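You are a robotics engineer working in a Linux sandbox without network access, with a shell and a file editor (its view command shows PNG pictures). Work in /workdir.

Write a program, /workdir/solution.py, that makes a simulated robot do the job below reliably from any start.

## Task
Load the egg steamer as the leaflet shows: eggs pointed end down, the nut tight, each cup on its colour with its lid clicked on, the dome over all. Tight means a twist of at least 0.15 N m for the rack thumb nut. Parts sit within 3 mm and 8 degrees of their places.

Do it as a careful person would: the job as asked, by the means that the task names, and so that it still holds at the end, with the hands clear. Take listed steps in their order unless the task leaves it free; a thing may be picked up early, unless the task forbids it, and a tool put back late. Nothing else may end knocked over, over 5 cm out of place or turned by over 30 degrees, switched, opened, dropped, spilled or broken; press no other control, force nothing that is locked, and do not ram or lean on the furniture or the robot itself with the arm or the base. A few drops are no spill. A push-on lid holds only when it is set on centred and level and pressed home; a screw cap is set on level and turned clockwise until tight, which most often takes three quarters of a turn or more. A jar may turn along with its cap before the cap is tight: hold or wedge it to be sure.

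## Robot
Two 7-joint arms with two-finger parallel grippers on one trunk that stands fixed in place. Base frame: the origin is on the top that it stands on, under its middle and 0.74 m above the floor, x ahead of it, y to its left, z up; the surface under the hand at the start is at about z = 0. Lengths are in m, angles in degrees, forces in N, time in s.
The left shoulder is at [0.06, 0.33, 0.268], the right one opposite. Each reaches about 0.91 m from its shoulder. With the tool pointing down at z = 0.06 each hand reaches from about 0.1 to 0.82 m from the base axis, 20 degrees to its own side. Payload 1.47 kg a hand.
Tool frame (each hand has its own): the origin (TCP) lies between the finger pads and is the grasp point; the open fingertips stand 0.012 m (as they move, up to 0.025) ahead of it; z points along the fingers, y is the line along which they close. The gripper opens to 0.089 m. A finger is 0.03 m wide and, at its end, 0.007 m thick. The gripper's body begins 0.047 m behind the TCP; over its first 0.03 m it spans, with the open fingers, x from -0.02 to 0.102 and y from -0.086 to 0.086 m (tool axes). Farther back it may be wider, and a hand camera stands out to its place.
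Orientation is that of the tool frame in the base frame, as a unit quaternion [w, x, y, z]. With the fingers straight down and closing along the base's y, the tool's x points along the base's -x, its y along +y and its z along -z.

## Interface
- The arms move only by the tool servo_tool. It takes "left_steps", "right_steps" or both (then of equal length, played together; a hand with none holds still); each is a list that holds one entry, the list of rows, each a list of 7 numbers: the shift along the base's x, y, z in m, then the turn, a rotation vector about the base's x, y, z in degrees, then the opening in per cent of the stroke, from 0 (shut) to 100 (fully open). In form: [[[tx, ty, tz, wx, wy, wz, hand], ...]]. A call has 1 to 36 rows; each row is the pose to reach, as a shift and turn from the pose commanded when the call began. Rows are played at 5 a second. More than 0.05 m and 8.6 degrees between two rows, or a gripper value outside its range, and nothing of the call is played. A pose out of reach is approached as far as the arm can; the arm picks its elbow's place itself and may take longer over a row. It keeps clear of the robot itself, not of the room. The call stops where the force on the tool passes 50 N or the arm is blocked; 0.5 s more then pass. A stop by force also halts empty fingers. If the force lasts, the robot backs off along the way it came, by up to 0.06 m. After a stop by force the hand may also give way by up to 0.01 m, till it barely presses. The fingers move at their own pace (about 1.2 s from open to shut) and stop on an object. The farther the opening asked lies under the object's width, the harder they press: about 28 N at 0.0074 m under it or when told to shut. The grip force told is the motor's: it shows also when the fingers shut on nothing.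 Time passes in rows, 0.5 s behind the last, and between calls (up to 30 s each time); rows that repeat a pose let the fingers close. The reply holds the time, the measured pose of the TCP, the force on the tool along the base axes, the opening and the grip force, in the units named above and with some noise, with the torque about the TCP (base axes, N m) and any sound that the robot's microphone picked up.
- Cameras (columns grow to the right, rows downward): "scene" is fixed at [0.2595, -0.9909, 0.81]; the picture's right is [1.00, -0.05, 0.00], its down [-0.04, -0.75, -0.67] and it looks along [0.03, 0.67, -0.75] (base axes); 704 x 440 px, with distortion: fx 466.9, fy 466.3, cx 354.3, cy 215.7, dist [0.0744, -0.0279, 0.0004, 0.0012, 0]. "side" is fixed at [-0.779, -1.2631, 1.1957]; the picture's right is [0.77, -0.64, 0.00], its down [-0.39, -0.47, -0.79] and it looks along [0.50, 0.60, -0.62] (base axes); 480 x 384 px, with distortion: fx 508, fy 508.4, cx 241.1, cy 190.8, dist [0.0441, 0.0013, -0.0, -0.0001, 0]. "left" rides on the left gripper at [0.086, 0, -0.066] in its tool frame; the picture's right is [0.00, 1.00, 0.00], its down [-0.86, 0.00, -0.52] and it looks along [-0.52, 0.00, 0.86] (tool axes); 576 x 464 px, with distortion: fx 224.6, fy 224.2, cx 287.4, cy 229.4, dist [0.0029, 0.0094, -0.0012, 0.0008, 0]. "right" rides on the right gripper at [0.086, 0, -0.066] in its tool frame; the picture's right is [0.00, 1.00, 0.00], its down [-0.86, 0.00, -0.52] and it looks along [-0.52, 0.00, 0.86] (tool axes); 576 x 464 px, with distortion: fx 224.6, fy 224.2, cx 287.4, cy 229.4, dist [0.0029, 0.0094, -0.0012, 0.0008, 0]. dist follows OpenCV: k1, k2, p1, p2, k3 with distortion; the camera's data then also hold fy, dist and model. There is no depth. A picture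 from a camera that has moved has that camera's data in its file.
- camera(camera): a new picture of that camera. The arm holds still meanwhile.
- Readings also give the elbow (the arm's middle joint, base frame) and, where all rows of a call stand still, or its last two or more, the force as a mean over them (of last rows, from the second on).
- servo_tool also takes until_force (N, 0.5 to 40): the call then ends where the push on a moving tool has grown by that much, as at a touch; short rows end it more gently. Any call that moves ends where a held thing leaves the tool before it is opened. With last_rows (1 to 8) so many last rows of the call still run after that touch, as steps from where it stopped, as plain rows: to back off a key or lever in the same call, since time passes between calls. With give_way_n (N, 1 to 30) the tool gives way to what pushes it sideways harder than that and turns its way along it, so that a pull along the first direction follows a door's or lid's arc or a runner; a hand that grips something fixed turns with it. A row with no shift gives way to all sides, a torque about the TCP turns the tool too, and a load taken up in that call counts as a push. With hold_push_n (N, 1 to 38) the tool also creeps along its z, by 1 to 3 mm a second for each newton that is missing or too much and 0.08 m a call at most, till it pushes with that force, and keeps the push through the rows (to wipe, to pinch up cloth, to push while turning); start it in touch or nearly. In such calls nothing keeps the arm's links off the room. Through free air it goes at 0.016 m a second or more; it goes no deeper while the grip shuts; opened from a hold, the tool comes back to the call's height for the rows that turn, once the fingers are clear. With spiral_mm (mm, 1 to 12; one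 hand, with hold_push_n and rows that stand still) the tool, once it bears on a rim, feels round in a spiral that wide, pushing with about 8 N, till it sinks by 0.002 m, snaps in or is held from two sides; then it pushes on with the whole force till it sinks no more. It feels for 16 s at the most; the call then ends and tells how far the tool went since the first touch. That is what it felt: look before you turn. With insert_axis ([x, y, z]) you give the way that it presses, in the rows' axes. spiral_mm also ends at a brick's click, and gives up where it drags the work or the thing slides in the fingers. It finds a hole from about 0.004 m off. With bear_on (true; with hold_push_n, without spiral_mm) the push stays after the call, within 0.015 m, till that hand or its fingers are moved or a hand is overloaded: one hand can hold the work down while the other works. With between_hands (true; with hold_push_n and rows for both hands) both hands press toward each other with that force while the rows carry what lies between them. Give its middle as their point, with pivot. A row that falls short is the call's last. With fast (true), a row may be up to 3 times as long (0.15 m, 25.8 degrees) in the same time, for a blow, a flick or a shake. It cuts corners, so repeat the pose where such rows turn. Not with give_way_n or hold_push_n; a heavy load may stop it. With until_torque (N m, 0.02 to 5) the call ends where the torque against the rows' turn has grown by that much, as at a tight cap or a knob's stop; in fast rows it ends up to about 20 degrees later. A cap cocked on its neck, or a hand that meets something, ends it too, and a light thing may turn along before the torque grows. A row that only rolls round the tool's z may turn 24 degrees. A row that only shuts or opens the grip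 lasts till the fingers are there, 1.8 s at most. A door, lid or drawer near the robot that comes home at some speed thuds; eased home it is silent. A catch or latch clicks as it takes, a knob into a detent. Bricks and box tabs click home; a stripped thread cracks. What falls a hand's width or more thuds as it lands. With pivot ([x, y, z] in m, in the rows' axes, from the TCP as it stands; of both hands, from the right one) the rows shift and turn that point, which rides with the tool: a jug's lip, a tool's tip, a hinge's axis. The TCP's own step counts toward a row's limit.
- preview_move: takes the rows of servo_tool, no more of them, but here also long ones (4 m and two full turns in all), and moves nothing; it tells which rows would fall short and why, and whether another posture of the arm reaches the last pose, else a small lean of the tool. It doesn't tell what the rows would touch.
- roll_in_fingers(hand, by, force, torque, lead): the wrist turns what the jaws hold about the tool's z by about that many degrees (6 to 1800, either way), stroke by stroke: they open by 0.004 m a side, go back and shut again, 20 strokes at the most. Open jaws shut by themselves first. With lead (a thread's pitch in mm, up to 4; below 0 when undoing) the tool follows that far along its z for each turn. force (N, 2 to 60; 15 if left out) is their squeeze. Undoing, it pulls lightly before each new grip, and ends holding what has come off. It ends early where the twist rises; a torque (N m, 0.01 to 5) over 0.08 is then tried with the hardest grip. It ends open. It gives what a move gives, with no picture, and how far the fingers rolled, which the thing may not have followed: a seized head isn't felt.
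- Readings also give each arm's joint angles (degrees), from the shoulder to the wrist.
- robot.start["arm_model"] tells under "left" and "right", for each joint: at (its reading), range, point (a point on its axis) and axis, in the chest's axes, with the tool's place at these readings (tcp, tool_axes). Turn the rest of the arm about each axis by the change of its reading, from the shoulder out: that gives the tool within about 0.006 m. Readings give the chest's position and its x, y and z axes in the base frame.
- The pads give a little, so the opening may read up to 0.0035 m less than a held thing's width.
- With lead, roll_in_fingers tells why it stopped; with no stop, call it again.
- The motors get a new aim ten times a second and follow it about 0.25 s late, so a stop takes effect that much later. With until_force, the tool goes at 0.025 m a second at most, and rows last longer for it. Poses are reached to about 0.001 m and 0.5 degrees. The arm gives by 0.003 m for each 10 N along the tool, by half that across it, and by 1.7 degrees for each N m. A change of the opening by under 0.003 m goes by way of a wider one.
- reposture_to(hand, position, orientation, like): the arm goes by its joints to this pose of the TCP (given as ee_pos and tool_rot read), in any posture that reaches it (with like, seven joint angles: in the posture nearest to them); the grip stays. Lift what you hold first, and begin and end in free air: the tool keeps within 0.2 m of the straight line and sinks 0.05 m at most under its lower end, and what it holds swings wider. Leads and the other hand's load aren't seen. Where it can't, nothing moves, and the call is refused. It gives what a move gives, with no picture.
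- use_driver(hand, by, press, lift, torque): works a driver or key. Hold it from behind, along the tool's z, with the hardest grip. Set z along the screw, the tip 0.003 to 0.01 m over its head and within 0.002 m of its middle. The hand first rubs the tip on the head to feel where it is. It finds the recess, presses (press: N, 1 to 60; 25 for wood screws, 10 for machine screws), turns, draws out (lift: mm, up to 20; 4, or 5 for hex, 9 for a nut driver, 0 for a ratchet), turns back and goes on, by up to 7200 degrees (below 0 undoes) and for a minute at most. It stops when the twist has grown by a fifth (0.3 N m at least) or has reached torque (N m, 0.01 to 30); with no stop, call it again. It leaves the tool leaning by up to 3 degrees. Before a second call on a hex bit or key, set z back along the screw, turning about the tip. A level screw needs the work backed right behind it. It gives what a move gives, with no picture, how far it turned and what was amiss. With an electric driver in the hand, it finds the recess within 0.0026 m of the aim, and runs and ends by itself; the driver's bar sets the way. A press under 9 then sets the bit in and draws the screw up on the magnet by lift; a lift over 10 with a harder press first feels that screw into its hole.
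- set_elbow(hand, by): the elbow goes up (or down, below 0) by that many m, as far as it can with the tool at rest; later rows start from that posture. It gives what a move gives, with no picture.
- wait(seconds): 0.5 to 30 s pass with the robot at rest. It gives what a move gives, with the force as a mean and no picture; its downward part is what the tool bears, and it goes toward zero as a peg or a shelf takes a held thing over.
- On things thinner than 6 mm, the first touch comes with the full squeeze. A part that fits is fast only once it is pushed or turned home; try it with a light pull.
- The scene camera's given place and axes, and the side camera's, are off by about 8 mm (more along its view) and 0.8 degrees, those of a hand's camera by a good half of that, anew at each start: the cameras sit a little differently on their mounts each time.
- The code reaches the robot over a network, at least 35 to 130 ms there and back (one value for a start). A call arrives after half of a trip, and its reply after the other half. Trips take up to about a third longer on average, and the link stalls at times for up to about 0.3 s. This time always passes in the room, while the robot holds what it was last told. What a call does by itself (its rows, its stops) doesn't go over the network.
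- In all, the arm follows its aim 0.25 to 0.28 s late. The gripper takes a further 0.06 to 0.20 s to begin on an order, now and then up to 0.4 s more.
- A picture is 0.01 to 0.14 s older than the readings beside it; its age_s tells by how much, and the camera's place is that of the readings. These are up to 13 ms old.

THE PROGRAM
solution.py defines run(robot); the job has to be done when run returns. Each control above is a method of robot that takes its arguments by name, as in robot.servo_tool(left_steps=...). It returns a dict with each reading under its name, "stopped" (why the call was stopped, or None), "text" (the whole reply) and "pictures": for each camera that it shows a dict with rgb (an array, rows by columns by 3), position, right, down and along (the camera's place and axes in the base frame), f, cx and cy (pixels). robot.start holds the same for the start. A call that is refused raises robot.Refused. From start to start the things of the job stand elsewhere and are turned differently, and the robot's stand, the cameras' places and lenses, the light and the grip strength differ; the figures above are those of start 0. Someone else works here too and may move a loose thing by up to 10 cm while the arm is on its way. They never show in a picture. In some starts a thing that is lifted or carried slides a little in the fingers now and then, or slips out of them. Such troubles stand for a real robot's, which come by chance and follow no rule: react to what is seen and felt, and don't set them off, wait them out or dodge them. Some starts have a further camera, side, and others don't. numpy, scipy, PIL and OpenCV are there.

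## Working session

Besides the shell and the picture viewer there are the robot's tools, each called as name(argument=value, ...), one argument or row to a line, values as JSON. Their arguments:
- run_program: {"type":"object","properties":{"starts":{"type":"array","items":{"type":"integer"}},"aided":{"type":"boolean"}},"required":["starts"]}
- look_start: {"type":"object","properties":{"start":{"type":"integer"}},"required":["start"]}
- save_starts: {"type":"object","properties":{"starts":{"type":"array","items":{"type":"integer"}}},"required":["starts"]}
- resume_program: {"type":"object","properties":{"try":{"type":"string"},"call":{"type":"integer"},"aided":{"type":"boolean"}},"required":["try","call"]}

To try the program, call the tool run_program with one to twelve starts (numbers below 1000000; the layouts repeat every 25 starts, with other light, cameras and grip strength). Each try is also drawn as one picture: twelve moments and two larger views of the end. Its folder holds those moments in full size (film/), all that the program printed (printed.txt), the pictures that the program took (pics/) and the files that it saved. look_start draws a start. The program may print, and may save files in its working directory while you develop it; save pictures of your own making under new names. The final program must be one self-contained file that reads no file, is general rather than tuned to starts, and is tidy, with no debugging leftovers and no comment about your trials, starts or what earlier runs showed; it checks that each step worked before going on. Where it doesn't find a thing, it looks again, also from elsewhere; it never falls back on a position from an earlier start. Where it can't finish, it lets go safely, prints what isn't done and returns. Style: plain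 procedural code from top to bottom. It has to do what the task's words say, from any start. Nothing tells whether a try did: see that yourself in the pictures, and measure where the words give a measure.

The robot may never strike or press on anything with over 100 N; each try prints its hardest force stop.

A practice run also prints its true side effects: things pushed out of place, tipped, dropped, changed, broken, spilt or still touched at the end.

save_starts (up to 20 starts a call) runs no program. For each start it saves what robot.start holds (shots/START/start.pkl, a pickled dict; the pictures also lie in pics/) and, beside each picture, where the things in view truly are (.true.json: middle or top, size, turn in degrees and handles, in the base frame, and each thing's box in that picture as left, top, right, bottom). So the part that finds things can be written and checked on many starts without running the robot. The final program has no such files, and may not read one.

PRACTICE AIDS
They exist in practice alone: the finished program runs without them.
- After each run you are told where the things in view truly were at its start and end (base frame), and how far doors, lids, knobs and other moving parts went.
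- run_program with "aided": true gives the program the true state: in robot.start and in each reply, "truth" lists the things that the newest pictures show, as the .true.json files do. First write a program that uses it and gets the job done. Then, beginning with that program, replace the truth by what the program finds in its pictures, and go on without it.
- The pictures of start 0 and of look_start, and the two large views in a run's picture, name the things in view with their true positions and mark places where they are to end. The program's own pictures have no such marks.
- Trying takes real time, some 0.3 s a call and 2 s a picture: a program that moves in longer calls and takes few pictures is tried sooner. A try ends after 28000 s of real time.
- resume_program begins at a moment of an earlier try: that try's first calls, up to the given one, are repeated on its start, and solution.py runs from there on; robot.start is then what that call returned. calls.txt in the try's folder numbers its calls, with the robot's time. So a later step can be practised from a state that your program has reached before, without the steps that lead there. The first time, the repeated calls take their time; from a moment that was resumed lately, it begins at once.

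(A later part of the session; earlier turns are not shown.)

```bash
cd /workdir && cat src/c_vision.py src/d_find.py
```

```text
# ------------------------------------------------------------------ vision

def make_view(hand, picture, opening):
    """A picture as brightness, redness and yellowness, with the pose it was taken from."""
    u, _, vt = np.linalg.svd(np.array([picture["right"], picture["down"], picture["along"]]).T)
    view = SimpleNamespace(hand=hand, lens=picture, frame=u @ vt, position=np.array(picture["position"]))
    view.tool = view.frame @ CAMERA_AXES.T
    view.tcp = view.position - view.tool @ CAMERA_AT
    mix = np.array([[1 / 3, 1, 0.5], [1 / 3, -1, 0.5], [1 / 3, 0, -1]])
    colour = (picture["rgb"] * job.balance[hand]) @ mix
    view.colour = cv2.GaussianBlur(colour.astype(np.float32), (0, 0), 0.6)
    view.hues = hues_of(view.colour)
    aim_view(view)
    view.free = np.zeros(colour.shape[:2], np.uint8)
    view.free[4:385, 4:-4] = 1
    sections = finger_sections(opening)
    for side in (-1, 1):
        corners = np.stack([grid([-x, x], [side * inner, side * outer], [z]) for z, x, inner, outer in sections])
        spots = pixels(view, view.tcp + corners @ view.tool.T).astype(np.int32)
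        for k in range(len(sections) - 1):
            cv2.fillConvexPoly(view.free, cv2.convexHull(spots[k:k + 2].reshape(-1, 2)), 0)
    view.free = cv2.erode(view.free, np.ones((7, 7), np.uint8))
    return view


def hues_of(colour):
    """Measures of each pixel that do not hang on the strength of the light."""
    bright = colour[..., 0] + 10
    small = cv2.resize(np.clip(bright * 0.7, 1, 255).astype(np.uint8), None, fx=0.25, fy=0.25)
    around = cv2.resize(cv2.medianBlur(small, 41), bright.shape[::-1]) / np.float32(0.7)
    grain = cv2.blur(np.abs(bright / cv2.blur(bright, (9, 9)) - 1), (9, 9))
    return {"light": bright / around, "red": colour[..., 1] / bright, "yellow": colour[..., 2] / bright, "grain": grain}


def aim_view(view):
    """Place the camera as its measured mount says."""
    mount = job.mount[view.hand]
    view.eye = view.position + view.frame @ mount[:3]
    view.axes = view.frame @ Rotation.from_rotvec(mount[3:]).as_matrix()


def pixels(view, points):
    local = (points - view.eye) @ view.axes
    x, y = np.moveaxis(np.clip(local[..., :2] / np.maximum(local[..., 2:], 1e-3), -3, 3), -1, 0)
    k1, k2, p1, p2, k3 = view.lens["dist"]
    r2 = x * x + y * y
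    swell = 1 + r2 * (k1 + r2 * (k2 + r2 * k3))
    u = x * swell + 2 * p1 * x * y + p2 * (r2 + 2 * x * x)
    v = y * swell + 2 * p2 * x * y + p1 * (r2 + 2 * y * y)
    return np.stack([view.lens["cx"] + view.lens["f"] * u, view.lens["cy"] + view.lens["fy"] * v], -1)


def sample(image, spots, method=cv2.INTER_LINEAR):
    flat = spots.reshape(-1, 2).astype(np.float32)
    padded = np.resize(flat, (len(flat) // 512 + 1, 512, 2)) if len(flat) else np.zeros((1, 1, 2), np.float32)
    values = cv2.remap(image, padded, None, method).reshape(-1, *image.shape[2:])
    return values[:len(flat)].reshape(spots.shape[:-1] + image.shape[2:])


def hidden(points, eye, solids):
    """Which points lie behind or in one of these cylinders, as seen from the eye."""
    ray = (eye - points)[:, None]
    to_axis = solids[:, :2] - points[:, None, :2]
    rise = np.where(np.abs(ray[..., 2]) < 1e-6, 1e-6, ray[..., 2])
    ends = np.sort([(solids[:, k] - points[:, 2:]) / rise for k in (3, 4)], axis=0)
    first, last = np.maximum(ends[0], 0), np.minimum(ends[1], 1)
    nearest = (to_axis * ray[..., :2]).sum(-1) / ((ray[..., :2]**2).sum(-1) + 1e-12)
    miss = to_axis - ray[..., :2] * np.clip(nearest, first, last)[..., None]
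    return ((first < last) & (flat_length(miss) < solids[:, 2])).any(1)


def outline(view, thing, others=(), spacing=2.5):
    """The thing's outline as the camera should see it: points, inward normals and colour steps.

    The normals are one pixel long, and longer where a pixel covers less than 0.8 mm.
    """
    form, rows = SHAPES[thing.kind], []
    for body, step in form.edges:
        points = thing.at + body @ thing.axes.T
        spots = pixels(view, points)
        order = cv2.convexHull(spots.astype(np.float32), returnPoints=False)[:, 0]
        order = np.r_[order, order[0]]
        sides = np.diff(spots[order], axis=0)
        along = np.r_[0, np.cumsum(flat_length(sides) + 1e-9)]
        count = int(np.clip(along[-1] / spacing, 12, 120))
        marks = (np.arange(count) + 0.5) * along[-1] / count
        side = np.searchsorted(along, marks) - 1
        share = ((marks - along[side]) / np.diff(along)[side])[:, None]
        rows.append(np.column_stack([points[order[side]] * (1 - share) + points[order[side + 1]] * share,
                                     unit(sides[side, ::-1] * [-1, 1]), np.tile(step, (count, 1))]))
    rows = np.concatenate(rows)
    screens = np.concatenate([STAND, solids_of(others) + [0, 0, 0.001, 0, -0.001]])
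    if form.masks_itself:
        screens = np.concatenate([screens, solids_of([thing]) - [0, 0, 0.002, 0, 0.001]])
    seen = sample(view.free, pixels(view, rows[:, :3]), cv2.INTER_NEAREST) > 0
    seen &= ~hidden(rows[:, :3], view.eye, screens)
    stretch = np.clip(0.0008 * view.lens["f"] / np.linalg.norm(rows[seen, :3] - view.eye, axis=1), 1, 2.5)
    return SimpleNamespace(points=rows[seen, :3], normals=rows[seen, 3:5] * stretch[:, None], steps=rows[seen, 5:],
                           count=int(seen.sum()), share=seen.mean())


def step_size(change, steps):
    """How much of a colour change runs the expected way."""
    return np.where(steps.any(-1), (change * steps).sum(-1), np.abs(change[..., 0]))


def edge_gaps(view, line, reach):
    """For each outline point: how many pixels inward the picture's edge lies, and if there is one."""
    offsets = np.arange(-reach - 1.5, reach + 1.51, 0.5)
    tangents = line.normals[:, ::-1] * [1, -1]
    spots = pixels(view, line.points)[:, None] + line.normals[:, None] * offsets[:, None]
    strips = [sample(view.colour, spots + k * tangents[:, None], cv2.INTER_CUBIC) for k in (-1, 0, 1)]
    profile = sum(strips) / 3
    change = profile[:, 2:] - profile[:, :-2]
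    rise = step_size(change, line.steps[:, None])
    across = np.abs(step_size(strips[2] - strips[0], line.steps[:, None]))[:, 2:-2] / 2
    straight = across < 0.6 * rise[:, 1:-1]
    rise = np.hypot(rise, 0.5 * change[..., 0]) * np.clip(rise / 2, 0, 1)
    before, peak, after = rise[:, :-2], rise[:, 1:-1], rise[:, 2:]
    offsets = offsets[2:-2]
    merit = np.where((peak >= before) & (peak > after) & (peak > 2) & straight,
                     peak * np.exp(-0.5 * (offsets / reach)**2), 0)
    best = np.arange(len(merit)), merit.argmax(1)
    shift = 0.25 * (before[best] - after[best]) / np.minimum(before[best] - 2 * peak[best] + after[best], -1e-6)
    return offsets[best[1]] + np.clip(shift, -0.25, 0.25), merit[best] > 0


def edge_rates(view, line, centre):
    """Pixels that each outline point moves inward for a shift and a turn about the centre."""
    moved = pixels(view, line.points[:, None] + 1e-5 * np.eye(3)) - pixels(view, line.points)[:, None]
    rates = (moved * line.normals[:, None]).sum(-1) / (line.normals**2).sum(1, keepdims=True) / 1e-5
    return np.column_stack([rates, np.cross(line.points - centre, rates)])


def solve(rates, gaps, drift, reach, trust=1.0):
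    """Robust least squares for a step of unknowns that have a spread of 1 and have drifted so far."""
    step = np.zeros(len(drift))
    for scale in np.geomspace(reach, max(0.4, reach / 5), 5):
        weights = trust / (1 + ((gaps - rates @ step) / scale)**2)**2 / (4 * scale**2)
        normal = rates.T @ (rates * weights[:, None]) + np.eye(len(drift))
        step = np.linalg.solve(normal, rates.T @ (gaps * weights) - drift)
    return step


def displace(thing, twist, centre):
    turn = Rotation.from_rotvec(twist[3:]).as_matrix()
    thing.at = centre + turn @ (thing.at - centre) + twist[:3]
    thing.axes = turn @ thing.axes


def slack(x=0.0, y=0.0, z=0.0, roll=0.0, pitch=0.0, yaw=0.0, heading=0.0):
    """How far a fit may move a thing, along and about axes turned to this heading."""
    return np.kron(np.eye(2), turned(np.eye(3), heading).T) * [x, y, z, *np.radians([roll, pitch, yaw])]


def fit(things, views, freedom, others=(), centre=None, reaches=(4, 2.5, 1.5, 1.5)):
    """Move the things as one body until their outlines lie on the pictures' edges.

    Returns moved copies, the share of the visible outline that matches and the share that is visible.
    """
    things = [SimpleNamespace(**vars(thing)) for thing in things]
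    centre = things[0].at if centre is None else centre
    drift = np.zeros(6)
    for reach in reaches:
        rates, gaps, count, share = [np.empty((0, 6))], [np.empty(0)], 0, 0.0
        for view in views:
            for thing in things:
                line = outline(view, thing, [t for t in things if t is not thing] + list(others))
                gap, found = edge_gaps(view, line, reach)
                rates.append(edge_rates(view, line, centre)[found] @ freedom)
                gaps.append(gap[found])
                count, share = count + line.count, max(share, line.share)
        rates, gaps = np.concatenate(rates), np.concatenate(gaps)
        step = solve(rates, gaps, drift, reach, trust=min(1, 40 / (len(gaps) + 1)))
        drift += step
        for thing in things:
            displace(thing, freedom @ step, centre)
    return things, (np.abs(gaps - rates @ step) < 0.8).sum() / (count + 6), share


def match_score(view, thing, shifts, others=()):
    """How well the outline, moved by each of these shifts, runs along the right colour steps."""
    line = outline(view, thing, others, spacing=5)
    spots = pixels(view, line.points + shifts[:, None])
    change = sample(view.colour, spots + 1.3 * line.normals) - sample(view.colour, spots - 1.3 * line.normals)
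    return np.tanh(step_size(change, line.steps) / 10).sum(1) / (line.count + 4)


def search(thing, views, radius, yaws=(0,), others=(), plane=np.eye(3)[:2]):
    """A copy of the thing, moved over a grid in a plane and turned to where it best matches the pictures."""
    pitch = max(0.001, 1.3 * min(np.linalg.norm(thing.at - view.eye) / view.lens["f"] for view in views))
    line = np.arange(-(radius // pitch), radius // pitch + 1) * pitch
    shifts, best = grid(line, line) @ plane, (-np.inf, None)
    for yaw in yaws:
        guess = SimpleNamespace(**vars(thing))
        displace(guess, np.r_[np.zeros(5), np.radians(yaw)], thing.at)
        scores = sum(match_score(view, guess, shifts, others) for view in views)
        guess.at = guess.at + shifts[scores.argmax()]
        if scores.max() > best[0]:
            best = scores.max(), guess
    return best[1]


def calibrate(hand, landmark, views):
    """Measure how the hand's camera sits on its mount from several pictures of one thing."""
    others, sightings = known(landmark), []
    for view in views:
        guess = search(landmark, [view], 0.02, (-4, 0, 4), others)
        (guess,), match, share = fit([guess], [view], slack(0.01, 0.01, 0.01, 1, 1, 3), others)
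        if match > 0.6 and share > 0.5:
            line = outline(view, guess, others)
            gap, found = edge_gaps(view, line, 1.5)
            spots = pixels(view, line.points) + line.normals * gap[:, None]
            sightings.append((view, (line.points[found] - guess.at) @ guess.axes, line.normals[found], spots[found]))
    spread, freedom = np.r_[0.004, 0.004, 0.008, np.radians([0.5, 0.5, 0.5])], slack(0.02, 0.02, yaw=10)
    for reach in (20, 5, 1.5) if sightings else ():
        rates, gaps = [], []
        for view, body, normals, spots in sightings:
            line = SimpleNamespace(points=landmark.at + body @ landmark.axes.T, normals=normals)
            by_camera = -edge_rates(view, line, view.eye) @ np.kron(np.eye(2), view.frame) * spread
            rates.append(np.column_stack([by_camera, edge_rates(view, line, landmark.at) @ freedom]))
            gaps.append(((spots - pixels(view, line.points)) * normals).sum(1) / (normals**2).sum(1))
        step = solve(np.concatenate(rates), np.concatenate(gaps), np.r_[job.mount[hand] / spread, np.zeros(6)], reach)
        job.mount[hand] = job.mount[hand] + step[:6] * spread
        displace(landmark, freedom @ step[6:], landmark.at)
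        for view in views:
            aim_view(view)
    return len(sightings) >= 3 and np.mean(np.abs(np.concatenate(gaps) - np.concatenate(rates) @ step) < 0.8) > 0.8


def hue_score(view, kind, spots):
    """For a thing of this kind at each spot: the share of its marks that show its hues."""
    form, cue = SHAPES[kind], view.free.astype(np.float32)
    for name, (low, high) in form.hues.items():
        cue *= (view.hues[name] > low) & (view.hues[name] < high)
    return sample(cue, pixels(view, spots[..., None, :] + form.marks)).mean(-1)


def overlaps(thing, others):
    return any(flat_length(thing.at - other.at) < SHAPES[thing.kind].radius + SHAPES[other.kind].radius - 0.006
               for other in others)


def on_table(spots):
    """Which spots lie in the working area and off the robot's own feet."""
    feet = STAND[STAND[:, 3] == 0]
    clear = (flat_length(spots[..., None, :2] - feet[:, :2]) > feet[:, 2]).all(-1)
    return clear & ((spots[..., :2] > AREA[0]) & (spots[..., :2] < AREA[1])).all(-1)


def level_slack(kind, spread=0.01):
    return slack(spread, spread, yaw=8 if SHAPES[kind].period else 0)


def likely_spots(kind, views, others, around):
    """Vacant spots on the table where the pictures show the hues of this kind of thing."""
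    low, high = AREA if around is None else (around[:2] - 0.15, around[:2] + 0.15)
    radius, xs, ys = SHAPES[kind].radius, np.arange(low[0], high[0], 0.005), np.arange(low[1], high[1], 0.005)
    spots = grid(xs, ys, [0]).reshape(len(xs), len(ys), 3)
    votes = 0
    for view in views:
        score = hue_score(view, kind, spots)
        votes += np.maximum(cv2.GaussianBlur(score, (0, 0), 0.5 + radius * 15)
                            - 0.8 * cv2.GaussianBlur(score, (0, 0), 2 + radius * 200), 0)
    votes *= on_table(spots)
    for other in others:
        votes *= flat_length(spots - other.at) > radius + SHAPES[other.kind].radius - 0.012
    peaks = votes == cv2.dilate(votes, np.ones([2 * int(radius / 0.005) + 1] * 2, np.uint8))
    peaks &= votes > (0.03 if kind == "base" else 0.25)
    return spots[peaks][np.argsort(-votes[peaks])][:4 if radius > 0.05 else 60]


def find(kind, views, others, around=None):
    """Things of this kind that stand on the table beside the others, the surest first."""
    form, found = SHAPES[kind], []
    yaws = np.arange(0, form.period or 1, 5 if form.period == 60 else 12)
    for spot in likely_spots(kind, views, others, around):
        shares = np.array([outline(view, new_thing(kind, spot), others, spacing=8).share for view in views])
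        merits = shares * [hue_score(view, kind, spot) / np.linalg.norm(spot - view.eye) for view in views]
        seeing = [view for view, share in zip(views, shares) if share > 0.2]
        best = [views[k] for k in np.argsort(-merits)[:4] if merits[k] > 0]
        for group in [best] * bool(best and form.period and job.calibrated) + [[view] for view in best[:2]]:
            guess = search(new_thing(kind, spot), group, 0.007 + 0.2 * form.radius, yaws, others)
            (guess,), match, share = fit([guess], group, level_slack(kind), others)
            if match > 0.45 and share > 0.2:
                (guess,), match, _ = fit([guess], seeing if job.calibrated else group, level_slack(kind), others)
                hue = max(hue_score(view, kind, guess.at) for view in seeing + group)
                if match > 0.4 and on_table(guess.at) and hue > (0.08 if kind == "base" else 0.5):
                    found.append((match * shares.sum() / (shares.sum() + 0.5), guess))
                    break
    kept = []
    for _, guess in sorted(found, key=lambda pair: -pair[0]):
        if not overlaps(guess, kept + list(others)):
            kept.append(guess)
    return kept


def settle_hub(rack, views):
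    """Turn the egg rack by sixths until its oblong hub lies as the pictures show it."""
    options = [new_thing("hub", rack.at, yaw_of(rack) + turn) for turn in (0, 60, 120)]
    scores = [sum(match_score(view, hub, np.zeros((1, 3)))[0] / np.linalg.norm(view.eye - hub.at)**2 for view in views)
              for hub in options]
    rack.axes = options[int(np.argmax(scores))].axes


def settle_rings(rack, views):
    """Turn the cup rack by a quarter if its orange rings show where the green ones were thought to be."""
    rings = rack.at + (CUP_SEATS[:, None] + dots(0.026, 0.01, 24)) @ rack.axes.T
    redness = sum(sample(view.hues["red"] * view.free, pixels(view, rings)).sum(1) for view in views)
    if redness @ [1 if colour == "green" else -1 for colour in CUP_COLOURS] > 0:
        rack.axes = turned(rack.axes.T, 90).T


def wall_redness(thing, view, radius, heights, count):
    """Redness at each bearing round an upright wall, and whether the camera sees the wall there."""
    points = thing.at + np.stack([dots(radius, z, count) for z in heights])
    screens = np.concatenate([STAND, solids_of(known(thing))])
    spots = pixels(view, points)
    seen = sample(view.free, spots, cv2.INTER_NEAREST).all(0) & ~hidden(points[0], view.eye, screens)
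    seen &= (unit(view.eye - points[0]) * dots(1, 0, count)).sum(1) > 0.15
    return sample(view.hues["red"], spots).mean(0), seen


def cup_colour(cup, views):
    walls = [wall_redness(cup, view, 0.022, (0.012, 0.02), 24) for view in views]
    redness = np.concatenate([red[seen] for red, seen in walls])
    if len(redness) >= 3:
        return "orange" if np.median(redness) > 0.08 else "green"
    return None


def panel_bearing(base, view):
    """Which way the black panel in the base's red band faces, if this picture shows one or both of its ends."""
    red, seen = wall_redness(base, view, 0.0902, (0.027, 0.03), 720)
    merit, ends = 0, 0
    for side in (-1, 1):
        inward = (np.arange(720)[:, None] + side * np.arange(46, 14, -1)) % 720
        outside, inside = red[inward[:, :7]].mean(1), red[inward[:, 7:14]].mean(1)
        shown = seen[inward].all(1)
        merit += np.where(shown, outside - inside - 0.17, 0)
        ends += shown & (outside - inside > 0.25) & (red[inward[:, 7:]].mean(1) < 0.33)
    merit = merit * (ends > 0)
    return merit.argmax() / 2 if merit.max() > 0.08 else None


def fit_held(thing, view, others):
    """Where the picture shows a thing in the fingers, which let it slide and swing only in their own plane."""
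    heading, fits = bearing(view.tool[:, 1]) + 90, []
    for across in (0.0005, 0.004):
        guess = search(thing, [view], 0.009, plane=np.array([toward(heading) * across / 0.004, UP[:3]]))
        freedom = slack(across, 0.0005, 0.003, 0.5, 1.5, 1 if SHAPES[thing.kind].period else 0, heading)
        fits.append(fit([guess], [view], freedom, others, centre=view.tcp + 0.015 * view.tool[:, 2]))
    (guess,), match, _ = fits[1] if fits[1][1] > fits[0][1] + 0.12 else fits[0]
    return guess, match
```

```bash
cd /workdir && cat src/e_room.py src/f_move.py src/h_plan.py
```

```text
# ---------------------------------------------------------- room and reach

def slab(low, high, spacing):
    """Points on the faces of a box."""
    points = grid(*[np.linspace(a, b, int(np.ceil((b - a) / spacing)) + 1) for a, b in zip(low, high)])
    return points[(np.isclose(points, low) | np.isclose(points, high)).any(1)]


def hand_points(opening):
    """Points on the skin of the fingers, the gripper's body and the camera, in the tool frame."""
    sections = finger_sections(opening)
    levels = np.sort(np.r_[sections[:, 0], sections[0, 0] - [0.005, 0.01, 0.023, 0.029, 0.035, 0.055, 0.073]])
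    rims = []
    for z, x, inner, outer in np.column_stack([np.interp(levels, sections[::-1, 0], column[::-1])
                                               for column in sections.T]):
        rims.append(grid(np.linspace(-x, x, 5), [-outer, -inner, inner, outer], [z]))
    body = [slab((-x, -y, z), (x, y, z), 0.02) for z, x, y in
            ((-0.047, 0.02, 0.04), (-0.07, 0.038, 0.055), (-0.09, 0.04, 0.058), (-0.11, 0.04, 0.06))]
    wrist = [dots(radius, z, 12) for z, radius in ((-0.13, 0.058), (-0.16, 0.055), (-0.2, 0.05), (-0.25, 0.06))]
    camera = [slab((0.066, -0.019, -0.088), (0.106, 0.019, -0.045), 0.012),
              grid([0.055], [-0.015, 0.015], [-0.095, -0.11])]
    return np.concatenate(rims + body + wrist + camera)


def obstacles(without=None):
    return np.concatenate([STAND, job.tray, solids_of(known(without))])


def clearance(points, poses, solids):
    """For each pose: the least distance from these tool points to the cylinders, and their least height.

    The room behind the racks, where the leaflet leans, counts as taken.
    """
    axes = tool_axes(poses).astype(np.float32)
    x, y, z = (axes[:, k] @ points.T.astype(np.float32) + poses[:, k, None].astype(np.float32) for k in range(3))
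    behind = np.maximum(np.maximum(job.far_edge + 0.25 * z - x, z - 0.29), -0.2 - y)
    least, lowest = behind.min(1, initial=0.03), z.min(1)
    spread = np.array([np.min(each, axis=0, initial=9) for each in (x, y, z, -x, -y)]).T
    for cx, cy, radius, _, top in solids.astype(np.float32):
        near = (spread < np.array([cx + radius, cy + radius, top, radius - cx, radius - cy]) + 0.03).all(1)
        if near.any():
            gaps = np.maximum(np.sqrt((x[:, near] - cx)**2 + (y[:, near] - cy)**2) - radius, z[:, near] - top)
            least = np.minimum(least, gaps.min(1))
    return least, lowest


def arm_shape(hand, poses):
    """Distance from shoulder to wrist, and the angle between forearm and tool, with the elbow up."""
    axis = tool_axes(poses)[..., 2]
    hinge = poses[..., :3] - 0.2468 * axis - SHOULDER[hand]
    forearm = toward(bearing(hinge))
    for _ in range(4):
        wrist = hinge - 0.076 * unit(forearm - axis * (forearm * axis).sum(-1, keepdims=True))
        span = np.linalg.norm(wrist, axis=-1)
        bend = np.arccos(np.clip((span**2 + 0.3512**2 - 0.2977**2) / (2 * span * 0.3512), -1, 1))
        slope = np.arctan2(wrist[..., 2], flat_length(wrist)) - bend - np.radians(12.75)
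        forearm = toward(bearing(wrist)) * np.cos(slope)[..., None] + np.sin(slope)[..., None] * UP[:3]
    return span, np.degrees(np.arccos((forearm * axis).sum(-1)))


def strain(hand, poses):
    """0 where the arm holds these poses with ease, 1 at the limit of its reach, its joints or its room."""
    span, bend = arm_shape(hand, poses)
    twist = np.abs(to_polar(hand, poses)[..., 3])
    apart = flat_length(poses[..., :2] - SHOULDER[OTHER[hand]][:2])
    return np.max([0 * span, (span - 0.54) / 0.075, (0.2 - span) / 0.06, (40 - bend) / 17, (twist - 90) / 50,
                   (0.33 - apart) / 0.18], axis=0)


def strain_cost(hand, poses):
    effort = strain(hand, poses)
    return effort**2 + np.where(effort > 1, BARRED * effort, 0)


def squeeze_cost(gaps, wanted):
    return 2 * np.clip(1 - gaps / wanted, 0, None)**2 + np.where(gaps < 0.001, BARRED * (1 - gaps / 0.02), 0)


# ------------------------------------------------------------------ motion

def command(name, **arguments):
    """Call a control of the robot and keep its readings. Returns why it stopped, if it did."""
    job.reading = getattr(job.robot, name)(**arguments)
    job.heard += " ".join(re.findall(r"heard: .*", job.reading["text"]))
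    return job.reading["stopped"] or ""


def tool_frame(hand):
    w, x, y, z = job.reading[hand + "_tool_rot"]
    return np.array(job.reading[hand + "_ee_pos"]), Rotation.from_quat([x, y, z, w]).as_matrix()


def pose_of(hand):
    at, axes = tool_frame(hand)
    return np.r_[at, bearing(axes[:, 1]) + 90, np.degrees(np.arctan2(-axes[2, 0], -axes[2, 2]))]


def play(hand, poses, **options):
    """Take the hand through these poses. Returns whether a touch ended the move."""
    while len(poses):
        count = min(36, np.sum(np.abs(poses[:, 3] - poses[0, 3]) < 150))
        at, axes = tool_frame(hand)
        turns = Rotation.from_matrix(tool_axes(poses[:count]) @ axes.T).as_rotvec(degrees=True)
        rows = np.column_stack([poses[:count, :3] - at, turns, np.full(count, 100 * job.opening[hand] / STROKE)])
        stopped = command("servo_tool", **{hand + "_steps": [rows.tolist()]}, **options)
        if job.load and job.load.hand == hand and job.reading[hand + "_opening"] < job.load.least_width:
            job.load.thing.lost, job.load = True, None
            raise Trouble("it slipped out of the fingers")
        if "as much as was asked" in stopped or "hold_push_n" in options:
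            return True
        miss = pose_of(hand) - poses[count - 1]
        if stopped or np.linalg.norm(miss[:3]) > 0.012 or np.abs(wrap(miss[3:])).max() > 3:
            raise Trouble(stopped or "the arm fell short of its aim")
        poses = poses[count:]
    return False


def set_fingers(hand, opening):
    job.opening[hand] = opening
    command("servo_tool", **{hand + "_steps": [[[0, 0, 0, 0, 0, 0, 100 * opening / STROKE]]]})


def feel_to(hand, goal, force=5, step=0.004):
    """Go slowly and straight to a pose near by. Returns whether a touch ended the move."""
    start = pose_of(hand)
    way = np.r_[goal[:3] - start[:3], wrap(goal[3:] - start[3:])]
    count = int(max(np.linalg.norm(way[:3]) / step, np.abs(way[3:]).max() / 2)) + 1
    return play(hand, start + way * np.arange(1, count + 1)[:, None] / count, until_force=force)


def home_in(hand, goal):
    """Take out what is left of the arm's error at a pose."""
    for _ in range(3):
        if np.linalg.norm(pose_of(hand)[:3] - goal[:3]) > 0.0007:
            play(hand, goal[None])


def leg(hand, start, end, straight=False):
    """Poses between two polar poses, round the shoulder or straight, with a gentle start and stop."""
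    first, last = from_polar(hand, start), from_polar(hand, end)
    way = end - start
    length = np.linalg.norm([way[0], way[2], np.radians(way[1]) * max(start[0], end[0])])
    rows = max(length / 0.04, np.hypot(way[1] + way[3], way[4]) / 7.5)
    if rows < 0.02:
        return np.empty((0, 5))
    share = np.linspace(0, 1, int(1.5 * rows) + 3)[1:, None]
    share = share**2 * (3 - 2 * share)
    return first + (last - first) * share if straight else from_polar(hand, start + way * share)


def slowed(hand, poses):
    """The same way in the short steps that suit a loaded hand, shortest up and down."""
    start = pose_of(hand)
    start[3] = poses[0, 3] + wrap(start[3] - poses[0, 3])
    poses = np.vstack([start, poses])
    steps = np.diff(poses, axis=0)
    rows = np.r_[0, np.cumsum(np.maximum(np.hypot(flat_length(steps) / 0.022, steps[:, 2] / 0.006), 1))]
    ticks = np.linspace(0, rows[-1], int(rows[-1]) + 2)[1:]
    return np.column_stack([np.interp(ticks, rows, column) for column in poses.T])


def hazard(hand, poses, points, solids):
    """What it costs to pass these poses: time, strain, nearness to things and flying lower than they stand."""
    gaps, lowest = clearance(points, poses, solids)
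    loose = solids[len(STAND):]
    near = flat_length(poses[:, None, :2] - loose[:, :2]) < loose[:, 2] + 0.14
    headroom = lowest - (near * loose[:, 4]).max(1, initial=0.15 * any(thing.lost for thing in job.things))
    return 0.1 + strain_cost(hand, poses) + 4 * squeeze_cost(gaps, 0.02) + 0.5 * np.clip(1 - headroom / 0.025, 0, 2)


def cheapest(hand, routes, points, solids):
    """Of these lists of polar poses, the cost, the legs and the end of the one that is best to follow."""
    best = np.inf, [], None
    for stops, straight in routes:
        legs = [leg(hand, a, b, straight) for a, b in zip(stops, stops[1:])]
        legs = [poses for poses in legs if len(poses)]
        cost = sum(0.3 + hazard(hand, poses, points, solids).sum() for poses in legs)
        if cost < best[0]:
            best = cost, legs, stops
    return best


def ways_up(polar, height):
    """Ways from a polar pose up to a height: straight, or slanting away from or toward the shoulder."""
    rise = max(height - polar[2], 0)
    ways = [[polar, polar + UP * rise]]
    for first in (0, 0.04) if rise > 0.04 else (0,) if rise else ():
        for shift in (0.07, 0.14) if polar[0] < 0.35 else (-0.07,):
            ways.append([polar, polar + UP * first, polar + UP * rise + [shift, 0, 0, 0, 0]])
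    return [(stops, False) for stops in ways]


def route(hand, start, end, points, solids):
    """The legs of a good way from one polar pose to another: up, across and down."""
    routes = []
    for height in np.arange(min(start[2], end[2]), 0.37, 0.03):
        out, back = (cheapest(hand, ways_up(polar, height), points, solids)[2] for polar in (start, end))
        routes += [(out + back[::-1], straight) for straight in (False, True)]
    return cheapest(hand, routes, points, solids)[1]


def travel(hand, goal):
    """Go to a pose by a way that is clear for the hand and for what it holds."""
    points, solids = hand_points(job.opening[hand]), obstacles()
    loaded = job.load and job.load.hand == hand
    if loaded:
        points, solids = np.concatenate([points, job.load.points]), obstacles(job.load.thing)
    start = to_polar(hand, pose_of(hand))
    wrist = job.reading[hand + "_joint angles"][6] * (1 if hand == "left" else -1)
    start[3] = wrist + wrap(start[3] - wrist)
    legs = route(hand, start, to_polar(hand, goal), points, solids)
    gaps, _ = clearance(points, np.concatenate([pose_of(hand)[None], goal[None], *legs]), solids)
    if gaps.min() < min(0.002, gaps[:2].min() - 0.002):
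        raise Trouble("there is no clear way")
    for poses in legs:
        play(hand, slowed(hand, poses) if loaded else poses)
        raise_elbow(hand)


def raise_elbow(hand):
    """Bring the elbow back up if it has drifted to the side."""
    elbow, tool = (np.array(job.reading[hand + name]) - SHOULDER[hand] for name in ("_elbow", "_ee_pos"))
    wrist = tool - 0.2468 * tool_frame(hand)[1][:, 2]
    if abs(elbow @ toward(bearing(wrist) + 90)) > 0.09:
        command("set_elbow", hand=hand, by=0.3)


def twisted(hand):
    """Whether the upper arm has rolled over, which leaves the shoulder little room to turn."""
    return abs(job.reading[hand + "_joint angles"][2]) > 90


def park(hand):
    heading = 25 if hand == "left" else -75
    pose = from_polar(hand, [0.35, heading, 0.32, 0, 0])
    if np.linalg.norm(pose_of(hand)[:3] - pose[:3]) > 0.02:
        travel(hand, pose)
    if twisted(hand):
        command("reposture_to", hand=hand, position=job.reading[hand + "_ee_pos"],
                orientation=job.reading[hand + "_tool_rot"], like=[heading, -25, 0, 135, 0, 70, 0])


def take_turn(hand, opening):
    """Get the other hand out of the way, so that this one can work."""
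    park(OTHER[hand])
    if twisted(hand):
        park(hand)
    job.hand, job.opening[hand] = hand, opening


# ---------------------------------------------------------------- planning

def grip(widths, squeeze, low, leans, depth):
    """How a part is gripped and set in.

    Widths are those across its sides, one for a round part. The fingers are asked to close by the
    squeeze beyond that, with their tips so low over its foot and the hand leaning within these
    limits. Depth is how far above its seat the part begins to meet it.
    """
    return SimpleNamespace(widths=widths, squeeze=squeeze, low=low, leans=leans, depth=depth)


GRIPS = {
    "egg rack": grip((0.019, 0.026), 0.019, 0.007, (-20, 20), 0.038),
    "egg": grip((0.0424,), 0.0058, 0.0245, (-20, 20), 0.012),
    "post": grip((0.019, 0.0256), 0.019, 0.027, (-25, 30), 0.018),
    "cup rack": grip((0.019, 0.026), 0.019, 0.013, (-25, 20), 0.034),
    "nut": grip((0.0256,), 0.019, 0.003, (-25, 30), 0.008),
    "cup": grip((0.0455,), 0.0045, 0.011, (-20, 35), 0.007),
    "lid": grip((0.053,), 0.006, 0.002, (-15, 25), 0.007),
    "dome": grip((0.0316,), 0.019, 0.13, (-10, 10), 0.014),
}
SPARE = 0.008


def in_steamer(kind=None):
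    return [thing for thing in job.things if thing.seat and kind in (None, thing.kind)]


def free_seats(kind):
    """The empty places for this kind of part: what carries each, where on that it lies, and its colour."""
    carrier, offsets, height = {
        "egg rack": ("base", [0], 0.04), "egg": ("egg rack", EGG_SEATS, 0), "post": ("base", [0], 0.06),
        "cup rack": ("post", [0], 0.048), "nut": ("post", [0], 0.074), "cup": ("cup rack", CUP_SEATS, 0.0043),
        "lid": ("cup", [0], 0.0232), "dome": ("base", [0], 0.04)}[kind]
    seats = [SimpleNamespace(carrier=thing, index=k, offset=offset + height * UP[:3],
                             colour=CUP_COLOURS[k] if kind == "cup" else None)
             for thing in in_steamer(carrier) for k, offset in enumerate(offsets)]
    return [seat for seat in seats
            if not any(part.seat.carrier is seat.carrier and part.seat.index == seat.index for part in in_steamer(kind))]


def seated(kind, seat):
    """A part as it should stand on this seat."""
    return new_thing(kind, seat.carrier.at + seat.carrier.axes @ seat.offset, yaw_of(seat.carrier))


def grip_poses(thing, width, turns, leans):
    """Poses that hold the thing, with the hand turned so far from the thing's own axis and leaning so."""
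    yaws = turns + (yaw_of(thing) if SHAPES[thing.kind].period else 0)
    tip, s, c = fingertip(width), np.sin(np.radians(leans)), np.cos(np.radians(leans))
    at = thing.at + toward(yaws) * np.asarray((tip - 0.014 * c) * s)[..., None]
    return np.stack([at[..., 0], at[..., 1], at[..., 2] + GRIPS[thing.kind].low + tip * c + 0.013 * np.abs(s), yaws, leans], -1)


def drawn_back(poses):
    """Poses from which the camera sees what the fingers are about to grip."""
    back = 0.05 * tool_axes(poses)[..., 2]
    return poses + 0.025 * UP - np.concatenate([back, 0 * back[..., :2]], -1)


def held_over(poses, part):
    """Poses raised so far that a part, from its seat, hangs above all that is in the steamer."""
    top = solids_of(in_steamer())[:, 4].max()
    return poses + UP * max(0.05, top + 0.02 - part.at[2])


def grip_costs(thing, width, options, taking):
    """For each hand: what it costs to take the thing from where it is, or to leave it there, in each of these ways."""
    poses, points, solids = grip_poses(thing, width, *options.T), hand_points(width + SPARE), obstacles()
    solids = solids[flat_length(solids[:, :2] - thing.at[:2]) > 0.01]
    raised = [poses + 0.025 * UP, drawn_back(poses)] if taking else [held_over(poses, thing)]
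    costs = {hand: np.max([strain_cost(hand, each) for each in [poses] + raised], axis=0) for hand in HANDS}
    usable = np.minimum(*costs.values()) < 2 * BARRED
    gaps, lowest = clearance(points, poses[usable], solids)
    room = squeeze_cost(gaps, 0.006) + BARRED * (lowest < min(GRIPS[thing.kind].low, 0.008) - 0.001)
    room += squeeze_cost(clearance(points, raised[-1][usable], solids)[0], 0.012)
    for cost in costs.values():
        cost[usable] += room
    return costs


def best_plan(kind, things, seats):
    """Which of these things goes to which seat next, by which hand, and how the hand is turned at both ends."""
    way, best = GRIPS[kind], SimpleNamespace(cost=np.inf)
    leans = np.arange(way.leans[0], way.leans[1] + 1, 5)
    for side, width in enumerate(way.widths):
        turns = 90 * side + np.arange(0, 360, 180 if SHAPES[kind].period else 6)
        options = grid(turns, leans)
        takes = [grip_costs(thing, width, options, True) for thing in things]
        leaves = [grip_costs(seated(kind, seat), width, options, False) for seat in seats]
        for thing, take in zip(things, takes):
            for seat, leave in zip(seats, leaves):
                for hand in HANDS if seat.colour == thing.colour else ():
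                    first, second = (costs[hand].reshape(len(turns), len(leans)) for costs in (take, leave))
                    totals = first.min(0) + second.min(0) + (leans / leans.max())**2 + 0.3 * (hand != job.hand) + 0.2 * side
                    totals += [job.failed.count((kind, hand, lean)) for lean in leans]
                    k = totals.argmin()
                    if totals[k] < best.cost:
                        best = SimpleNamespace(cost=totals[k], thing=thing, seat=seat, hand=hand, width=width, lean=leans[k],
                                               take=turns[first[:, k].argmin()], leave=turns[second[:, k].argmin()])
    if best.cost >= BARRED:
        raise Trouble("no hand can both take it and set it in")
    return best
```

```bash
cd /workdir && cat src/i_look.py src/j_work.py
```

```text
# ----------------------------------------------------------------- looking

def look(hand):
    picture = job.robot.camera(camera=hand)["pictures"][hand]
    if hand not in job.balance:
        job.balance[hand] = 120 / np.median(picture["rgb"][:260].reshape(-1, 3), axis=0)
    return make_view(hand, picture, job.reading[hand + "_opening"])


def from_side(target, yaw, out, height, turns=0.0, leans=0.0):
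    """Poses with the camera so far out from a spot and so high over it, and the hand turned and leaning so."""
    poses = np.stack(np.broadcast_arrays(*target + toward(yaw) * out + height * UP[:3], yaw + turns, leans), -1)
    poses[..., :3] -= tool_axes(poses) @ CAMERA_AT
    return poses


def look_at(target, yaw, out, height):
    """A list with a picture of a spot from this side, or an empty one if no hand gets there."""
    turns, leans = grid([0, -15, 15, -30, 30], [-20, -10, 0, 10, 20]).T
    poses = from_side(target, yaw, out, height, turns, leans)
    askew = (turns / 40)**2 + ((np.degrees(np.arctan2(out, height)) - leans - 30) / 20)**2
    costs = np.array([hazard(hand, poses, hand_points(STROKE), obstacles()) + askew + 0.3 * (hand != job.hand)
                      for hand in HANDS])
    if costs.min() > 4:
        return []
    side, best = np.unravel_index(costs.argmin(), costs.shape)
    take_turn(HANDS[side], STROKE)
    travel(job.hand, poses[best])
    return [look(job.hand)]


def survey(twist):
    """Pictures of the whole table from above, with the wrists turned so far."""
    views = []
    for hand, stations in (("right", ((0.33, -10), (0.33, 25), (0.33, -45), (0.33, -80))),
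                           ("left", ((0.33, -60), (0.45, -75), (0.33, -25), (0.33, 10)))):
        take_turn(hand, STROKE)
        for radius, heading in stations:
            travel(hand, from_polar(hand, [radius, heading, 0.3, twist, -10]))
            views.append(look(hand))
    return views


def adopt(thing, guess):
    """Take a fitted place for the thing's own, and keep the hands off the room behind it."""
    thing.at, thing.axes, thing.lost = guess.at, guess.axes, False
    if thing.kind in ("base", "egg rack", "cup rack"):
        job.far_edge = max(job.far_edge, float(thing.at[0] + SHAPES[thing.kind].radius + 0.035))


def measure_cameras():
    """Survey the table and measure both hand cameras' mounts on the egg rack. Returns the pictures taken."""
    rack = next(thing for thing in job.things if thing.kind == "egg rack")
    for twist in (0, 70, -70):
        rack.lost = True
        views = survey(twist)
        for guess in find("egg rack", views, [])[:1]:
            adopt(rack, guess)
            for hand, sign in (("left", 1), ("right", -1)):
                take_turn(hand, STROKE)
                heading = bearing(rack.at - SHOULDER[hand])
                for turn, out, height, lean in ((125, 0.11, 0.19, 0), (45, 0.04, 0.235, -20),
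                                                (-45, 0.11, 0.19, 0), (-125, 0.11, 0.19, 0)):
                    travel(hand, from_side(rack.at, heading + sign * turn, out, height, leans=lean))
                    views.append(look(hand))
            job.calibrated = all(calibrate(hand, rack, [view for view in views if view.hand == hand]) for hand in HANDS)
            if job.calibrated:
                settle_hub(rack, views)
                return views
    raise Trouble("the egg rack is not seen well enough to measure the cameras on it")


def move_steamer(shift, turn):
    centre = job.base.at
    for thing in in_steamer():
        displace(thing, np.r_[shift, 0, 0, np.radians(turn)], centre)
        adopt(thing, thing)


def restock(views, around=None):
    """Seek the lost things in these pictures. Returns whether all are found."""
    for kind in COUNTS:
        lost = [thing for thing in job.things if thing.kind == kind and thing.lost and (kind == "base" or not thing.seat)]
        for thing, guess in zip(lost, find(kind, views, known(), around) if lost else ()):
            if kind == "base":
                move_steamer(guess.at - thing.at, 0)
                continue
            adopt(thing, guess)
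            if kind == "egg rack":
                settle_hub(thing, views)
            if kind == "cup rack":
                settle_rings(thing, views)
            if kind == "cup":
                thing.colour = cup_colour(thing, views)
                thing.lost = thing.colour is None
    return len(known()) == len(job.things)


def find_lost(views=()):
    """Find what is lost: in these pictures, else round where it was last seen, else in new surveys."""
    views = list(views)
    if restock(views) if views else len(known()) == len(job.things):
        return
    for thing in job.things:
        for turn in (0, 100, -100):
            if thing.lost and thing.at.any() and (thing is job.base or not thing.seat):
                spot = thing.at * [1, 1, 0]
                views += look_at(spot, bearing(spot - SHOULDER[job.hand]) + turn, 0.14, 0.28)
                if len(views) >= 2 and restock(views, spot):
                    return
    for twist in (70, -70, 0):
        views = views[-16:] + survey(twist)
        if restock(views):
            return
    job.vain_searches += 1
    raise Trouble("not found: " + ", ".join(thing.kind for thing in job.things if thing.lost))


def read_panel():
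    """Learn how the base is turned, and with it its oblong spigot, from where its panel lies."""
    for yaw in (160, 180, 205, 135, 230, 90, 270, 45, 315, 0):
        for view in look_at(job.base.at, yaw, 0.21, 0.23):
            track_steamer(view)
            panel = panel_bearing(job.base, view)
            if panel is not None:
                move_steamer(np.zeros(3), panel + 90 - yaw_of(job.base))
                job.panel_read = True
                return
    raise Trouble("the base's panel is not seen")


def sighting(thing, view):
    """The thing as the picture shows it near its last place, how well it matches and how much of it shows."""
    others = known(thing)
    guess = search(thing, [view], 0.004, others=others)
    (guess,), match, share = fit([guess], [view], level_slack(thing.kind, 0.003), others)
    return guess, match, share


def confirm(thing, view):
    """Check that a thing is still in its place, and take that place more exactly."""
    guess, match, _ = sighting(thing, view)
    if match < 0.35:
        thing.lost = True
        raise Trouble("it is not where it was seen last")
    adopt(thing, guess)


def check_neighbours(thing, view):
    """Check that the loose things round this one are still in their places, as far as the picture shows them."""
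    for other in known(thing):
        if not other.seat and flat_length(other.at - thing.at) < 0.22:
            _, match, share = sighting(other, view)
            if share > 0.7 and match < 0.2:
                other.lost = True
                raise Trouble(f"the {other.kind} beside it has moved")


def track_steamer(view):
    """Check that the steamer is still in its place with all it holds, and take that place more exactly."""
    stack = in_steamer()
    others = [thing for thing in known() if not thing.seat and thing.kind != "dome"]
    freedom = slack(0.004, 0.004, yaw=2 if len(stack) > 1 else 0)
    fitted, match, _ = fit(stack, [view], freedom, others)
    if match < 0.25:
        job.panel_read = False
        for thing in stack:
            thing.lost = True
        raise Trouble("the steamer is not where it was seen last")
    for thing, guess in zip(stack, fitted):
        adopt(thing, guess)


# ---------------------------------------------------------------- handling

def pick_up(plan):
    """Look at the thing from near by, lower the fingers round it, grip it and lift it a little."""
    hand, thing = plan.hand, plan.thing
    take_turn(hand, plan.width + SPARE)
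    travel(hand, drawn_back(grip_poses(thing, plan.width, plan.take, plan.lean)))
    view = look(hand)
    confirm(thing, view)
    check_neighbours(thing, view)
    if thing.kind == "cup" and cup_colour(thing, [view]) not in (None, thing.colour):
        thing.colour = cup_colour(thing, [view])
        raise Trouble("it is of the other colour")
    pose = grip_poses(thing, plan.width, plan.take, plan.lean)
    if feel_to(hand, pose + 0.025 * UP) or feel_to(hand, pose):
        raise Trouble("the fingers met something on their way down")
    home_in(hand, pose)
    confirm(thing, look(hand))
    asked = plan.width - GRIPS[thing.kind].squeeze
    set_fingers(hand, asked)
    width = job.reading[hand + "_opening"]
    if not max(plan.width - 0.004, asked + 0.0008) < width < plan.width + 0.003:
        set_fingers(hand, plan.width + SPARE)
        raise Trouble("the fingers did not close on it")
    job.load = SimpleNamespace(hand=hand, thing=thing, width=plan.width, least_width=(width + asked) / 2, taken=pose_of(hand))
    across = tool_frame(hand)[1][:, 1]
    thing.at = thing.at - across * (across @ (thing.at - job.load.taken[:3]))
    if SHAPES[thing.kind].period:
        thing.axes = turned(np.eye(3), job.load.taken[3] - plan.take).T
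    note_grasp(thing)
    feel_to(hand, job.load.taken + 0.025 * UP, force=20)


def note_grasp(guess):
    """Keep where the held thing is, in the frame of the tool."""
    at, axes = tool_frame(job.load.hand)
    underside = np.concatenate([dots(SHAPES[guess.kind].radius * k / 3, 0, 8 * k) for k in (1, 2, 3)])
    job.load.at, job.load.axes = (guess.at - at) @ axes, axes.T @ guess.axes
    job.load.points = job.load.at + underside @ job.load.axes.T


def follow_load():
    at, axes = tool_frame(job.load.hand)
    job.load.thing.at, job.load.thing.axes = at + axes @ job.load.at, axes @ job.load.axes


def seating_pose(part, pose):
    """The pose near this one that puts the held thing where the part should stand, level and turned like it."""
    pose, up = pose.copy(), job.load.axes[:, 2]
    pose[4] = np.degrees(np.arctan2(-up[0], -up[2]))
    if SHAPES[part.kind].period:
        pose[3] += wrap(yaw_of(part) - bearing(tool_axes(pose) @ job.load.axes[:, 0]), 180)
    pose[:3] = part.at - tool_axes(pose) @ job.load.at
    return pose


def insert(hand, kind, goal):
    """Lower the held part until it is felt to rest. Returns whether it has come down to its seat."""
    mouth, home = goal + UP * (GRIPS[kind].depth + 0.005), goal[2] + min(0.004, 0.4 * GRIPS[kind].depth)
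    if not feel_to(hand, mouth):
        home_in(hand, mouth)
    for force in {"egg": (3, 5), "lid": (12, 12)}.get(kind, (4, 9)):
        feel_to(hand, goal - 0.004 * UP, force, step=0.0015)
        if pose_of(hand)[2] < home:
            return True
    if kind not in ("egg", "cup", "lid"):
        play(hand, np.tile(pose_of(hand), (3, 1)), hold_push_n=8, spiral_mm=4, insert_axis=[0, 0, -1])
    return pose_of(hand)[2] < home


def release():
    hand, width, job.load = job.load.hand, job.load.width, None
    set_fingers(hand, width + SPARE)


def set_down(plan):
    """Carry the held thing over its seat, see how both lie, set it in and let go."""
    hand, thing = plan.hand, plan.thing
    for _ in range(3):
        part = seated(thing.kind, plan.seat)
        over = held_over(seating_pose(part, grip_poses(part, plan.width, plan.leave, plan.lean)), part)
        travel(hand, over)
        view = look(hand)
        follow_load()
        guess, match = fit_held(thing, view, known(thing))
        if match > 0.35:
            note_grasp(guess)
            follow_load()
        track_steamer(view)
        job.heard = ""
        if insert(hand, thing.kind, seating_pose(seated(thing.kind, plan.seat), over)):
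            follow_load()
            release()
            feel_to(hand, over, force=20)
            return
        feel_to(hand, over, force=20)
    raise Trouble("it does not go into its seat")


def check_seated(thing, seat):
    """See that the thing stands on its seat. Where one picture leaves a doubt, take a second from elsewhere."""
    part, view = seated(thing.kind, seat), look(job.hand)
    adopt(thing, part)
    guess, match, _ = sighting(thing, view)
    if match < 0.35 or flat_length(guess.at - part.at) > 0.002:
        views, yaw = [view], pose_of(job.hand)[3]
        for turn in (90, -90, 180):
            views += look_at(part.at, yaw + turn, 0.12, 0.2) if len(views) < 2 else []
        freedom = slack(0.003, 0.003, 0.003, 4, 4, 4 if SHAPES[thing.kind].period else 0)
        (guess,), match, _ = fit([part], views, freedom, known(thing), reaches=(6, 4, 2.5, 1.5, 1.5))
        thing.lost = match < 0.25
    thing.at, thing.axes = guess.at, guess.axes
    if thing.lost or np.linalg.norm(guess.at - part.at) > 0.003 or guess.axes[2, 2] < np.cos(np.radians(8)):
        raise Trouble("it is not seen on its seat")
    thing.at, thing.axes = np.r_[guess.at[:2], part.at[2]], turned(np.eye(3), yaw_of(guess)).T
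    thing.seat = seat


def upright_over(thing, height, opening, twists):
    """Bring a hand, pointing straight down, over a thing in the steamer. Returns its pose with the TCP so high on it."""
    options = []
    for hand in HANDS:
        poses = np.array([[*thing.at + height * UP[:3], bearing(thing.at - SHOULDER[hand]) + twist, 0] for twist in twists])
        costs = strain_cost(hand, poses + 0.05 * UP) + 0.3 * (hand != job.hand)
        options.append((costs.min(), hand, poses[costs.argmin()]))
    _, hand, pose = min(options)
    take_turn(hand, opening)
    travel(hand, pose + 0.05 * UP)
    track_steamer(look(hand))
    return np.r_[thing.at[:2], pose[2:]]


def click_lid(lid):
    """Press on the middle of a lid with the shut fingertips until it is home."""
    pose = upright_over(lid, 0.0103 + fingertip(0), 0, (0, 45, -45))
    feel_to(job.hand, pose + 0.012 * UP)
    feel_to(job.hand, pose - 0.008 * UP, force=18, step=0.001)
    home = "snap" in job.heard or pose_of(job.hand)[2] < pose[2] + 0.001
    feel_to(job.hand, pose + 0.05 * UP, force=20)
    if not home:
        raise Trouble("it does not click on")


def tighten_nut():
    """Screw the nut down until the wrist feels more than the twist that counts as tight."""
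    (nut,), (rack,) = in_steamer("nut"), in_steamer("cup rack")
    pose = upright_over(nut, 0.004 + fingertip(0.0256), 0.0256 + SPARE, (0,))
    hand = job.hand
    if feel_to(hand, pose):
        raise Trouble("the fingers met something on their way down")
    home_in(hand, pose)
    for _ in range(6):
        stopped = command("roll_in_fingers", hand=hand, by=1080, force=15, torque=0.25, lead=1)
        if stopped:
            break
    job.opening[hand] = job.reading[hand + "_opening"]
    feel_to(hand, pose + 0.05 * UP, force=20)
    view = look(hand)
    guess, match, _ = sighting(rack, view)
    if match > 0.35:
        adopt(rack, guess)
    guess = search(nut, [view], 0.008, plane=np.outer([0, 1], UP[:3]))
    (guess,), match, _ = fit([guess], [view], slack(0.0005, 0.0005, 0.003), known(nut))
    adopt(nut, guess)
    if "torque asked" not in stopped:
        raise Trouble(stopped or "the nut turns without coming tight")
    if match < 0.35 or nut.at[2] > rack.at[2] + 0.023:
        raise Trouble("the nut is not seen down on the rack")


def put_back():
    """Bring a held thing back over the place that it was taken from."""
    if job.load:
        travel(job.hand, job.load.taken + 0.025 * UP)


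def let_go():
    """Lower a held thing straight down until it rests and release it. Lift the hand clear."""
    hand = job.hand
    if job.load:
        feel_to(hand, pose_of(hand) - UP * (pose_of(hand)[2] - job.load.taken[2] + 0.004), force=4, step=0.002)
        follow_load()
        release()
    if pose_of(hand)[2] < 0.25:
        feel_to(hand, pose_of(hand) + 0.025 * UP, force=20)


def install(kind):
    plan = best_plan(kind, [thing for thing in job.things if thing.kind == kind and not thing.seat], free_seats(kind))
    job.failed.append((kind, plan.hand, plan.lean))
    pick_up(plan)
    set_down(plan)
    check_seated(plan.thing, plan.seat)
    job.failed.pop()
    if kind == "lid" and "snap" not in job.heard:
        click_lid(plan.thing)


# ----------------------------------------------------------------- the job

def begin(robot):
    job.robot, job.reading, job.heard = robot, robot.start, ""
    job.hand, job.load, job.failed, job.vain_searches = "right", None, [], 0
    job.opening = {hand: STROKE for hand in HANDS}
    job.mount, job.balance = {hand: np.zeros(6) for hand in HANDS}, {}
    job.calibrated = job.panel_read = False
    job.tray, job.far_edge = np.empty((0, 5)), 0.4
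    job.things = [new_thing(kind, np.zeros(3)) for kind, count in COUNTS.items() for _ in range(count)]
    for thing in job.things:
        thing.lost = True
    job.base = next(thing for thing in job.things if thing.kind == "base")
    job.base.seat = "table"


def do_step(step):
    """Do one step of the leaflet, once the places of all things are known."""
    find_lost(() if job.calibrated else measure_cameras())
    if not len(job.tray):
        job.tray = np.array([[*egg.at[:2], 0.036, 0, 0.021] for egg in job.things if egg.kind == "egg"])
    if not job.panel_read:
        read_panel()
    if step == "tighten nut":
        tighten_nut()
    else:
        install(step)


def attempt(label, action, *arguments):
    """Do something and tell whether it went well."""
    try:
        action(*arguments)
    except (Trouble, job.robot.Refused) as trouble:
        print(f"{label}: {trouble}")
        return False
    return True


def run(robot):
    begin(robot)
    steps = ["egg rack"] + ["egg"] * 6 + ["post", "cup rack", "nut", "tighten nut"] + ["cup"] * 4 + ["lid"] * 4 + ["dome"]
    troubles = 0
    while steps and troubles < 6 and job.vain_searches < 2:
        if attempt(steps[0], do_step, steps[0]):
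            steps, troubles = steps[1:], 0
        else:
            troubles += 1
            attempt("putting back", put_back)
            attempt("letting go", let_go)
    for hand in HANDS:
        attempt("parking", park, hand)
    print("Not done: " + ", ".join(steps) if steps else "The steamer is loaded.")
```

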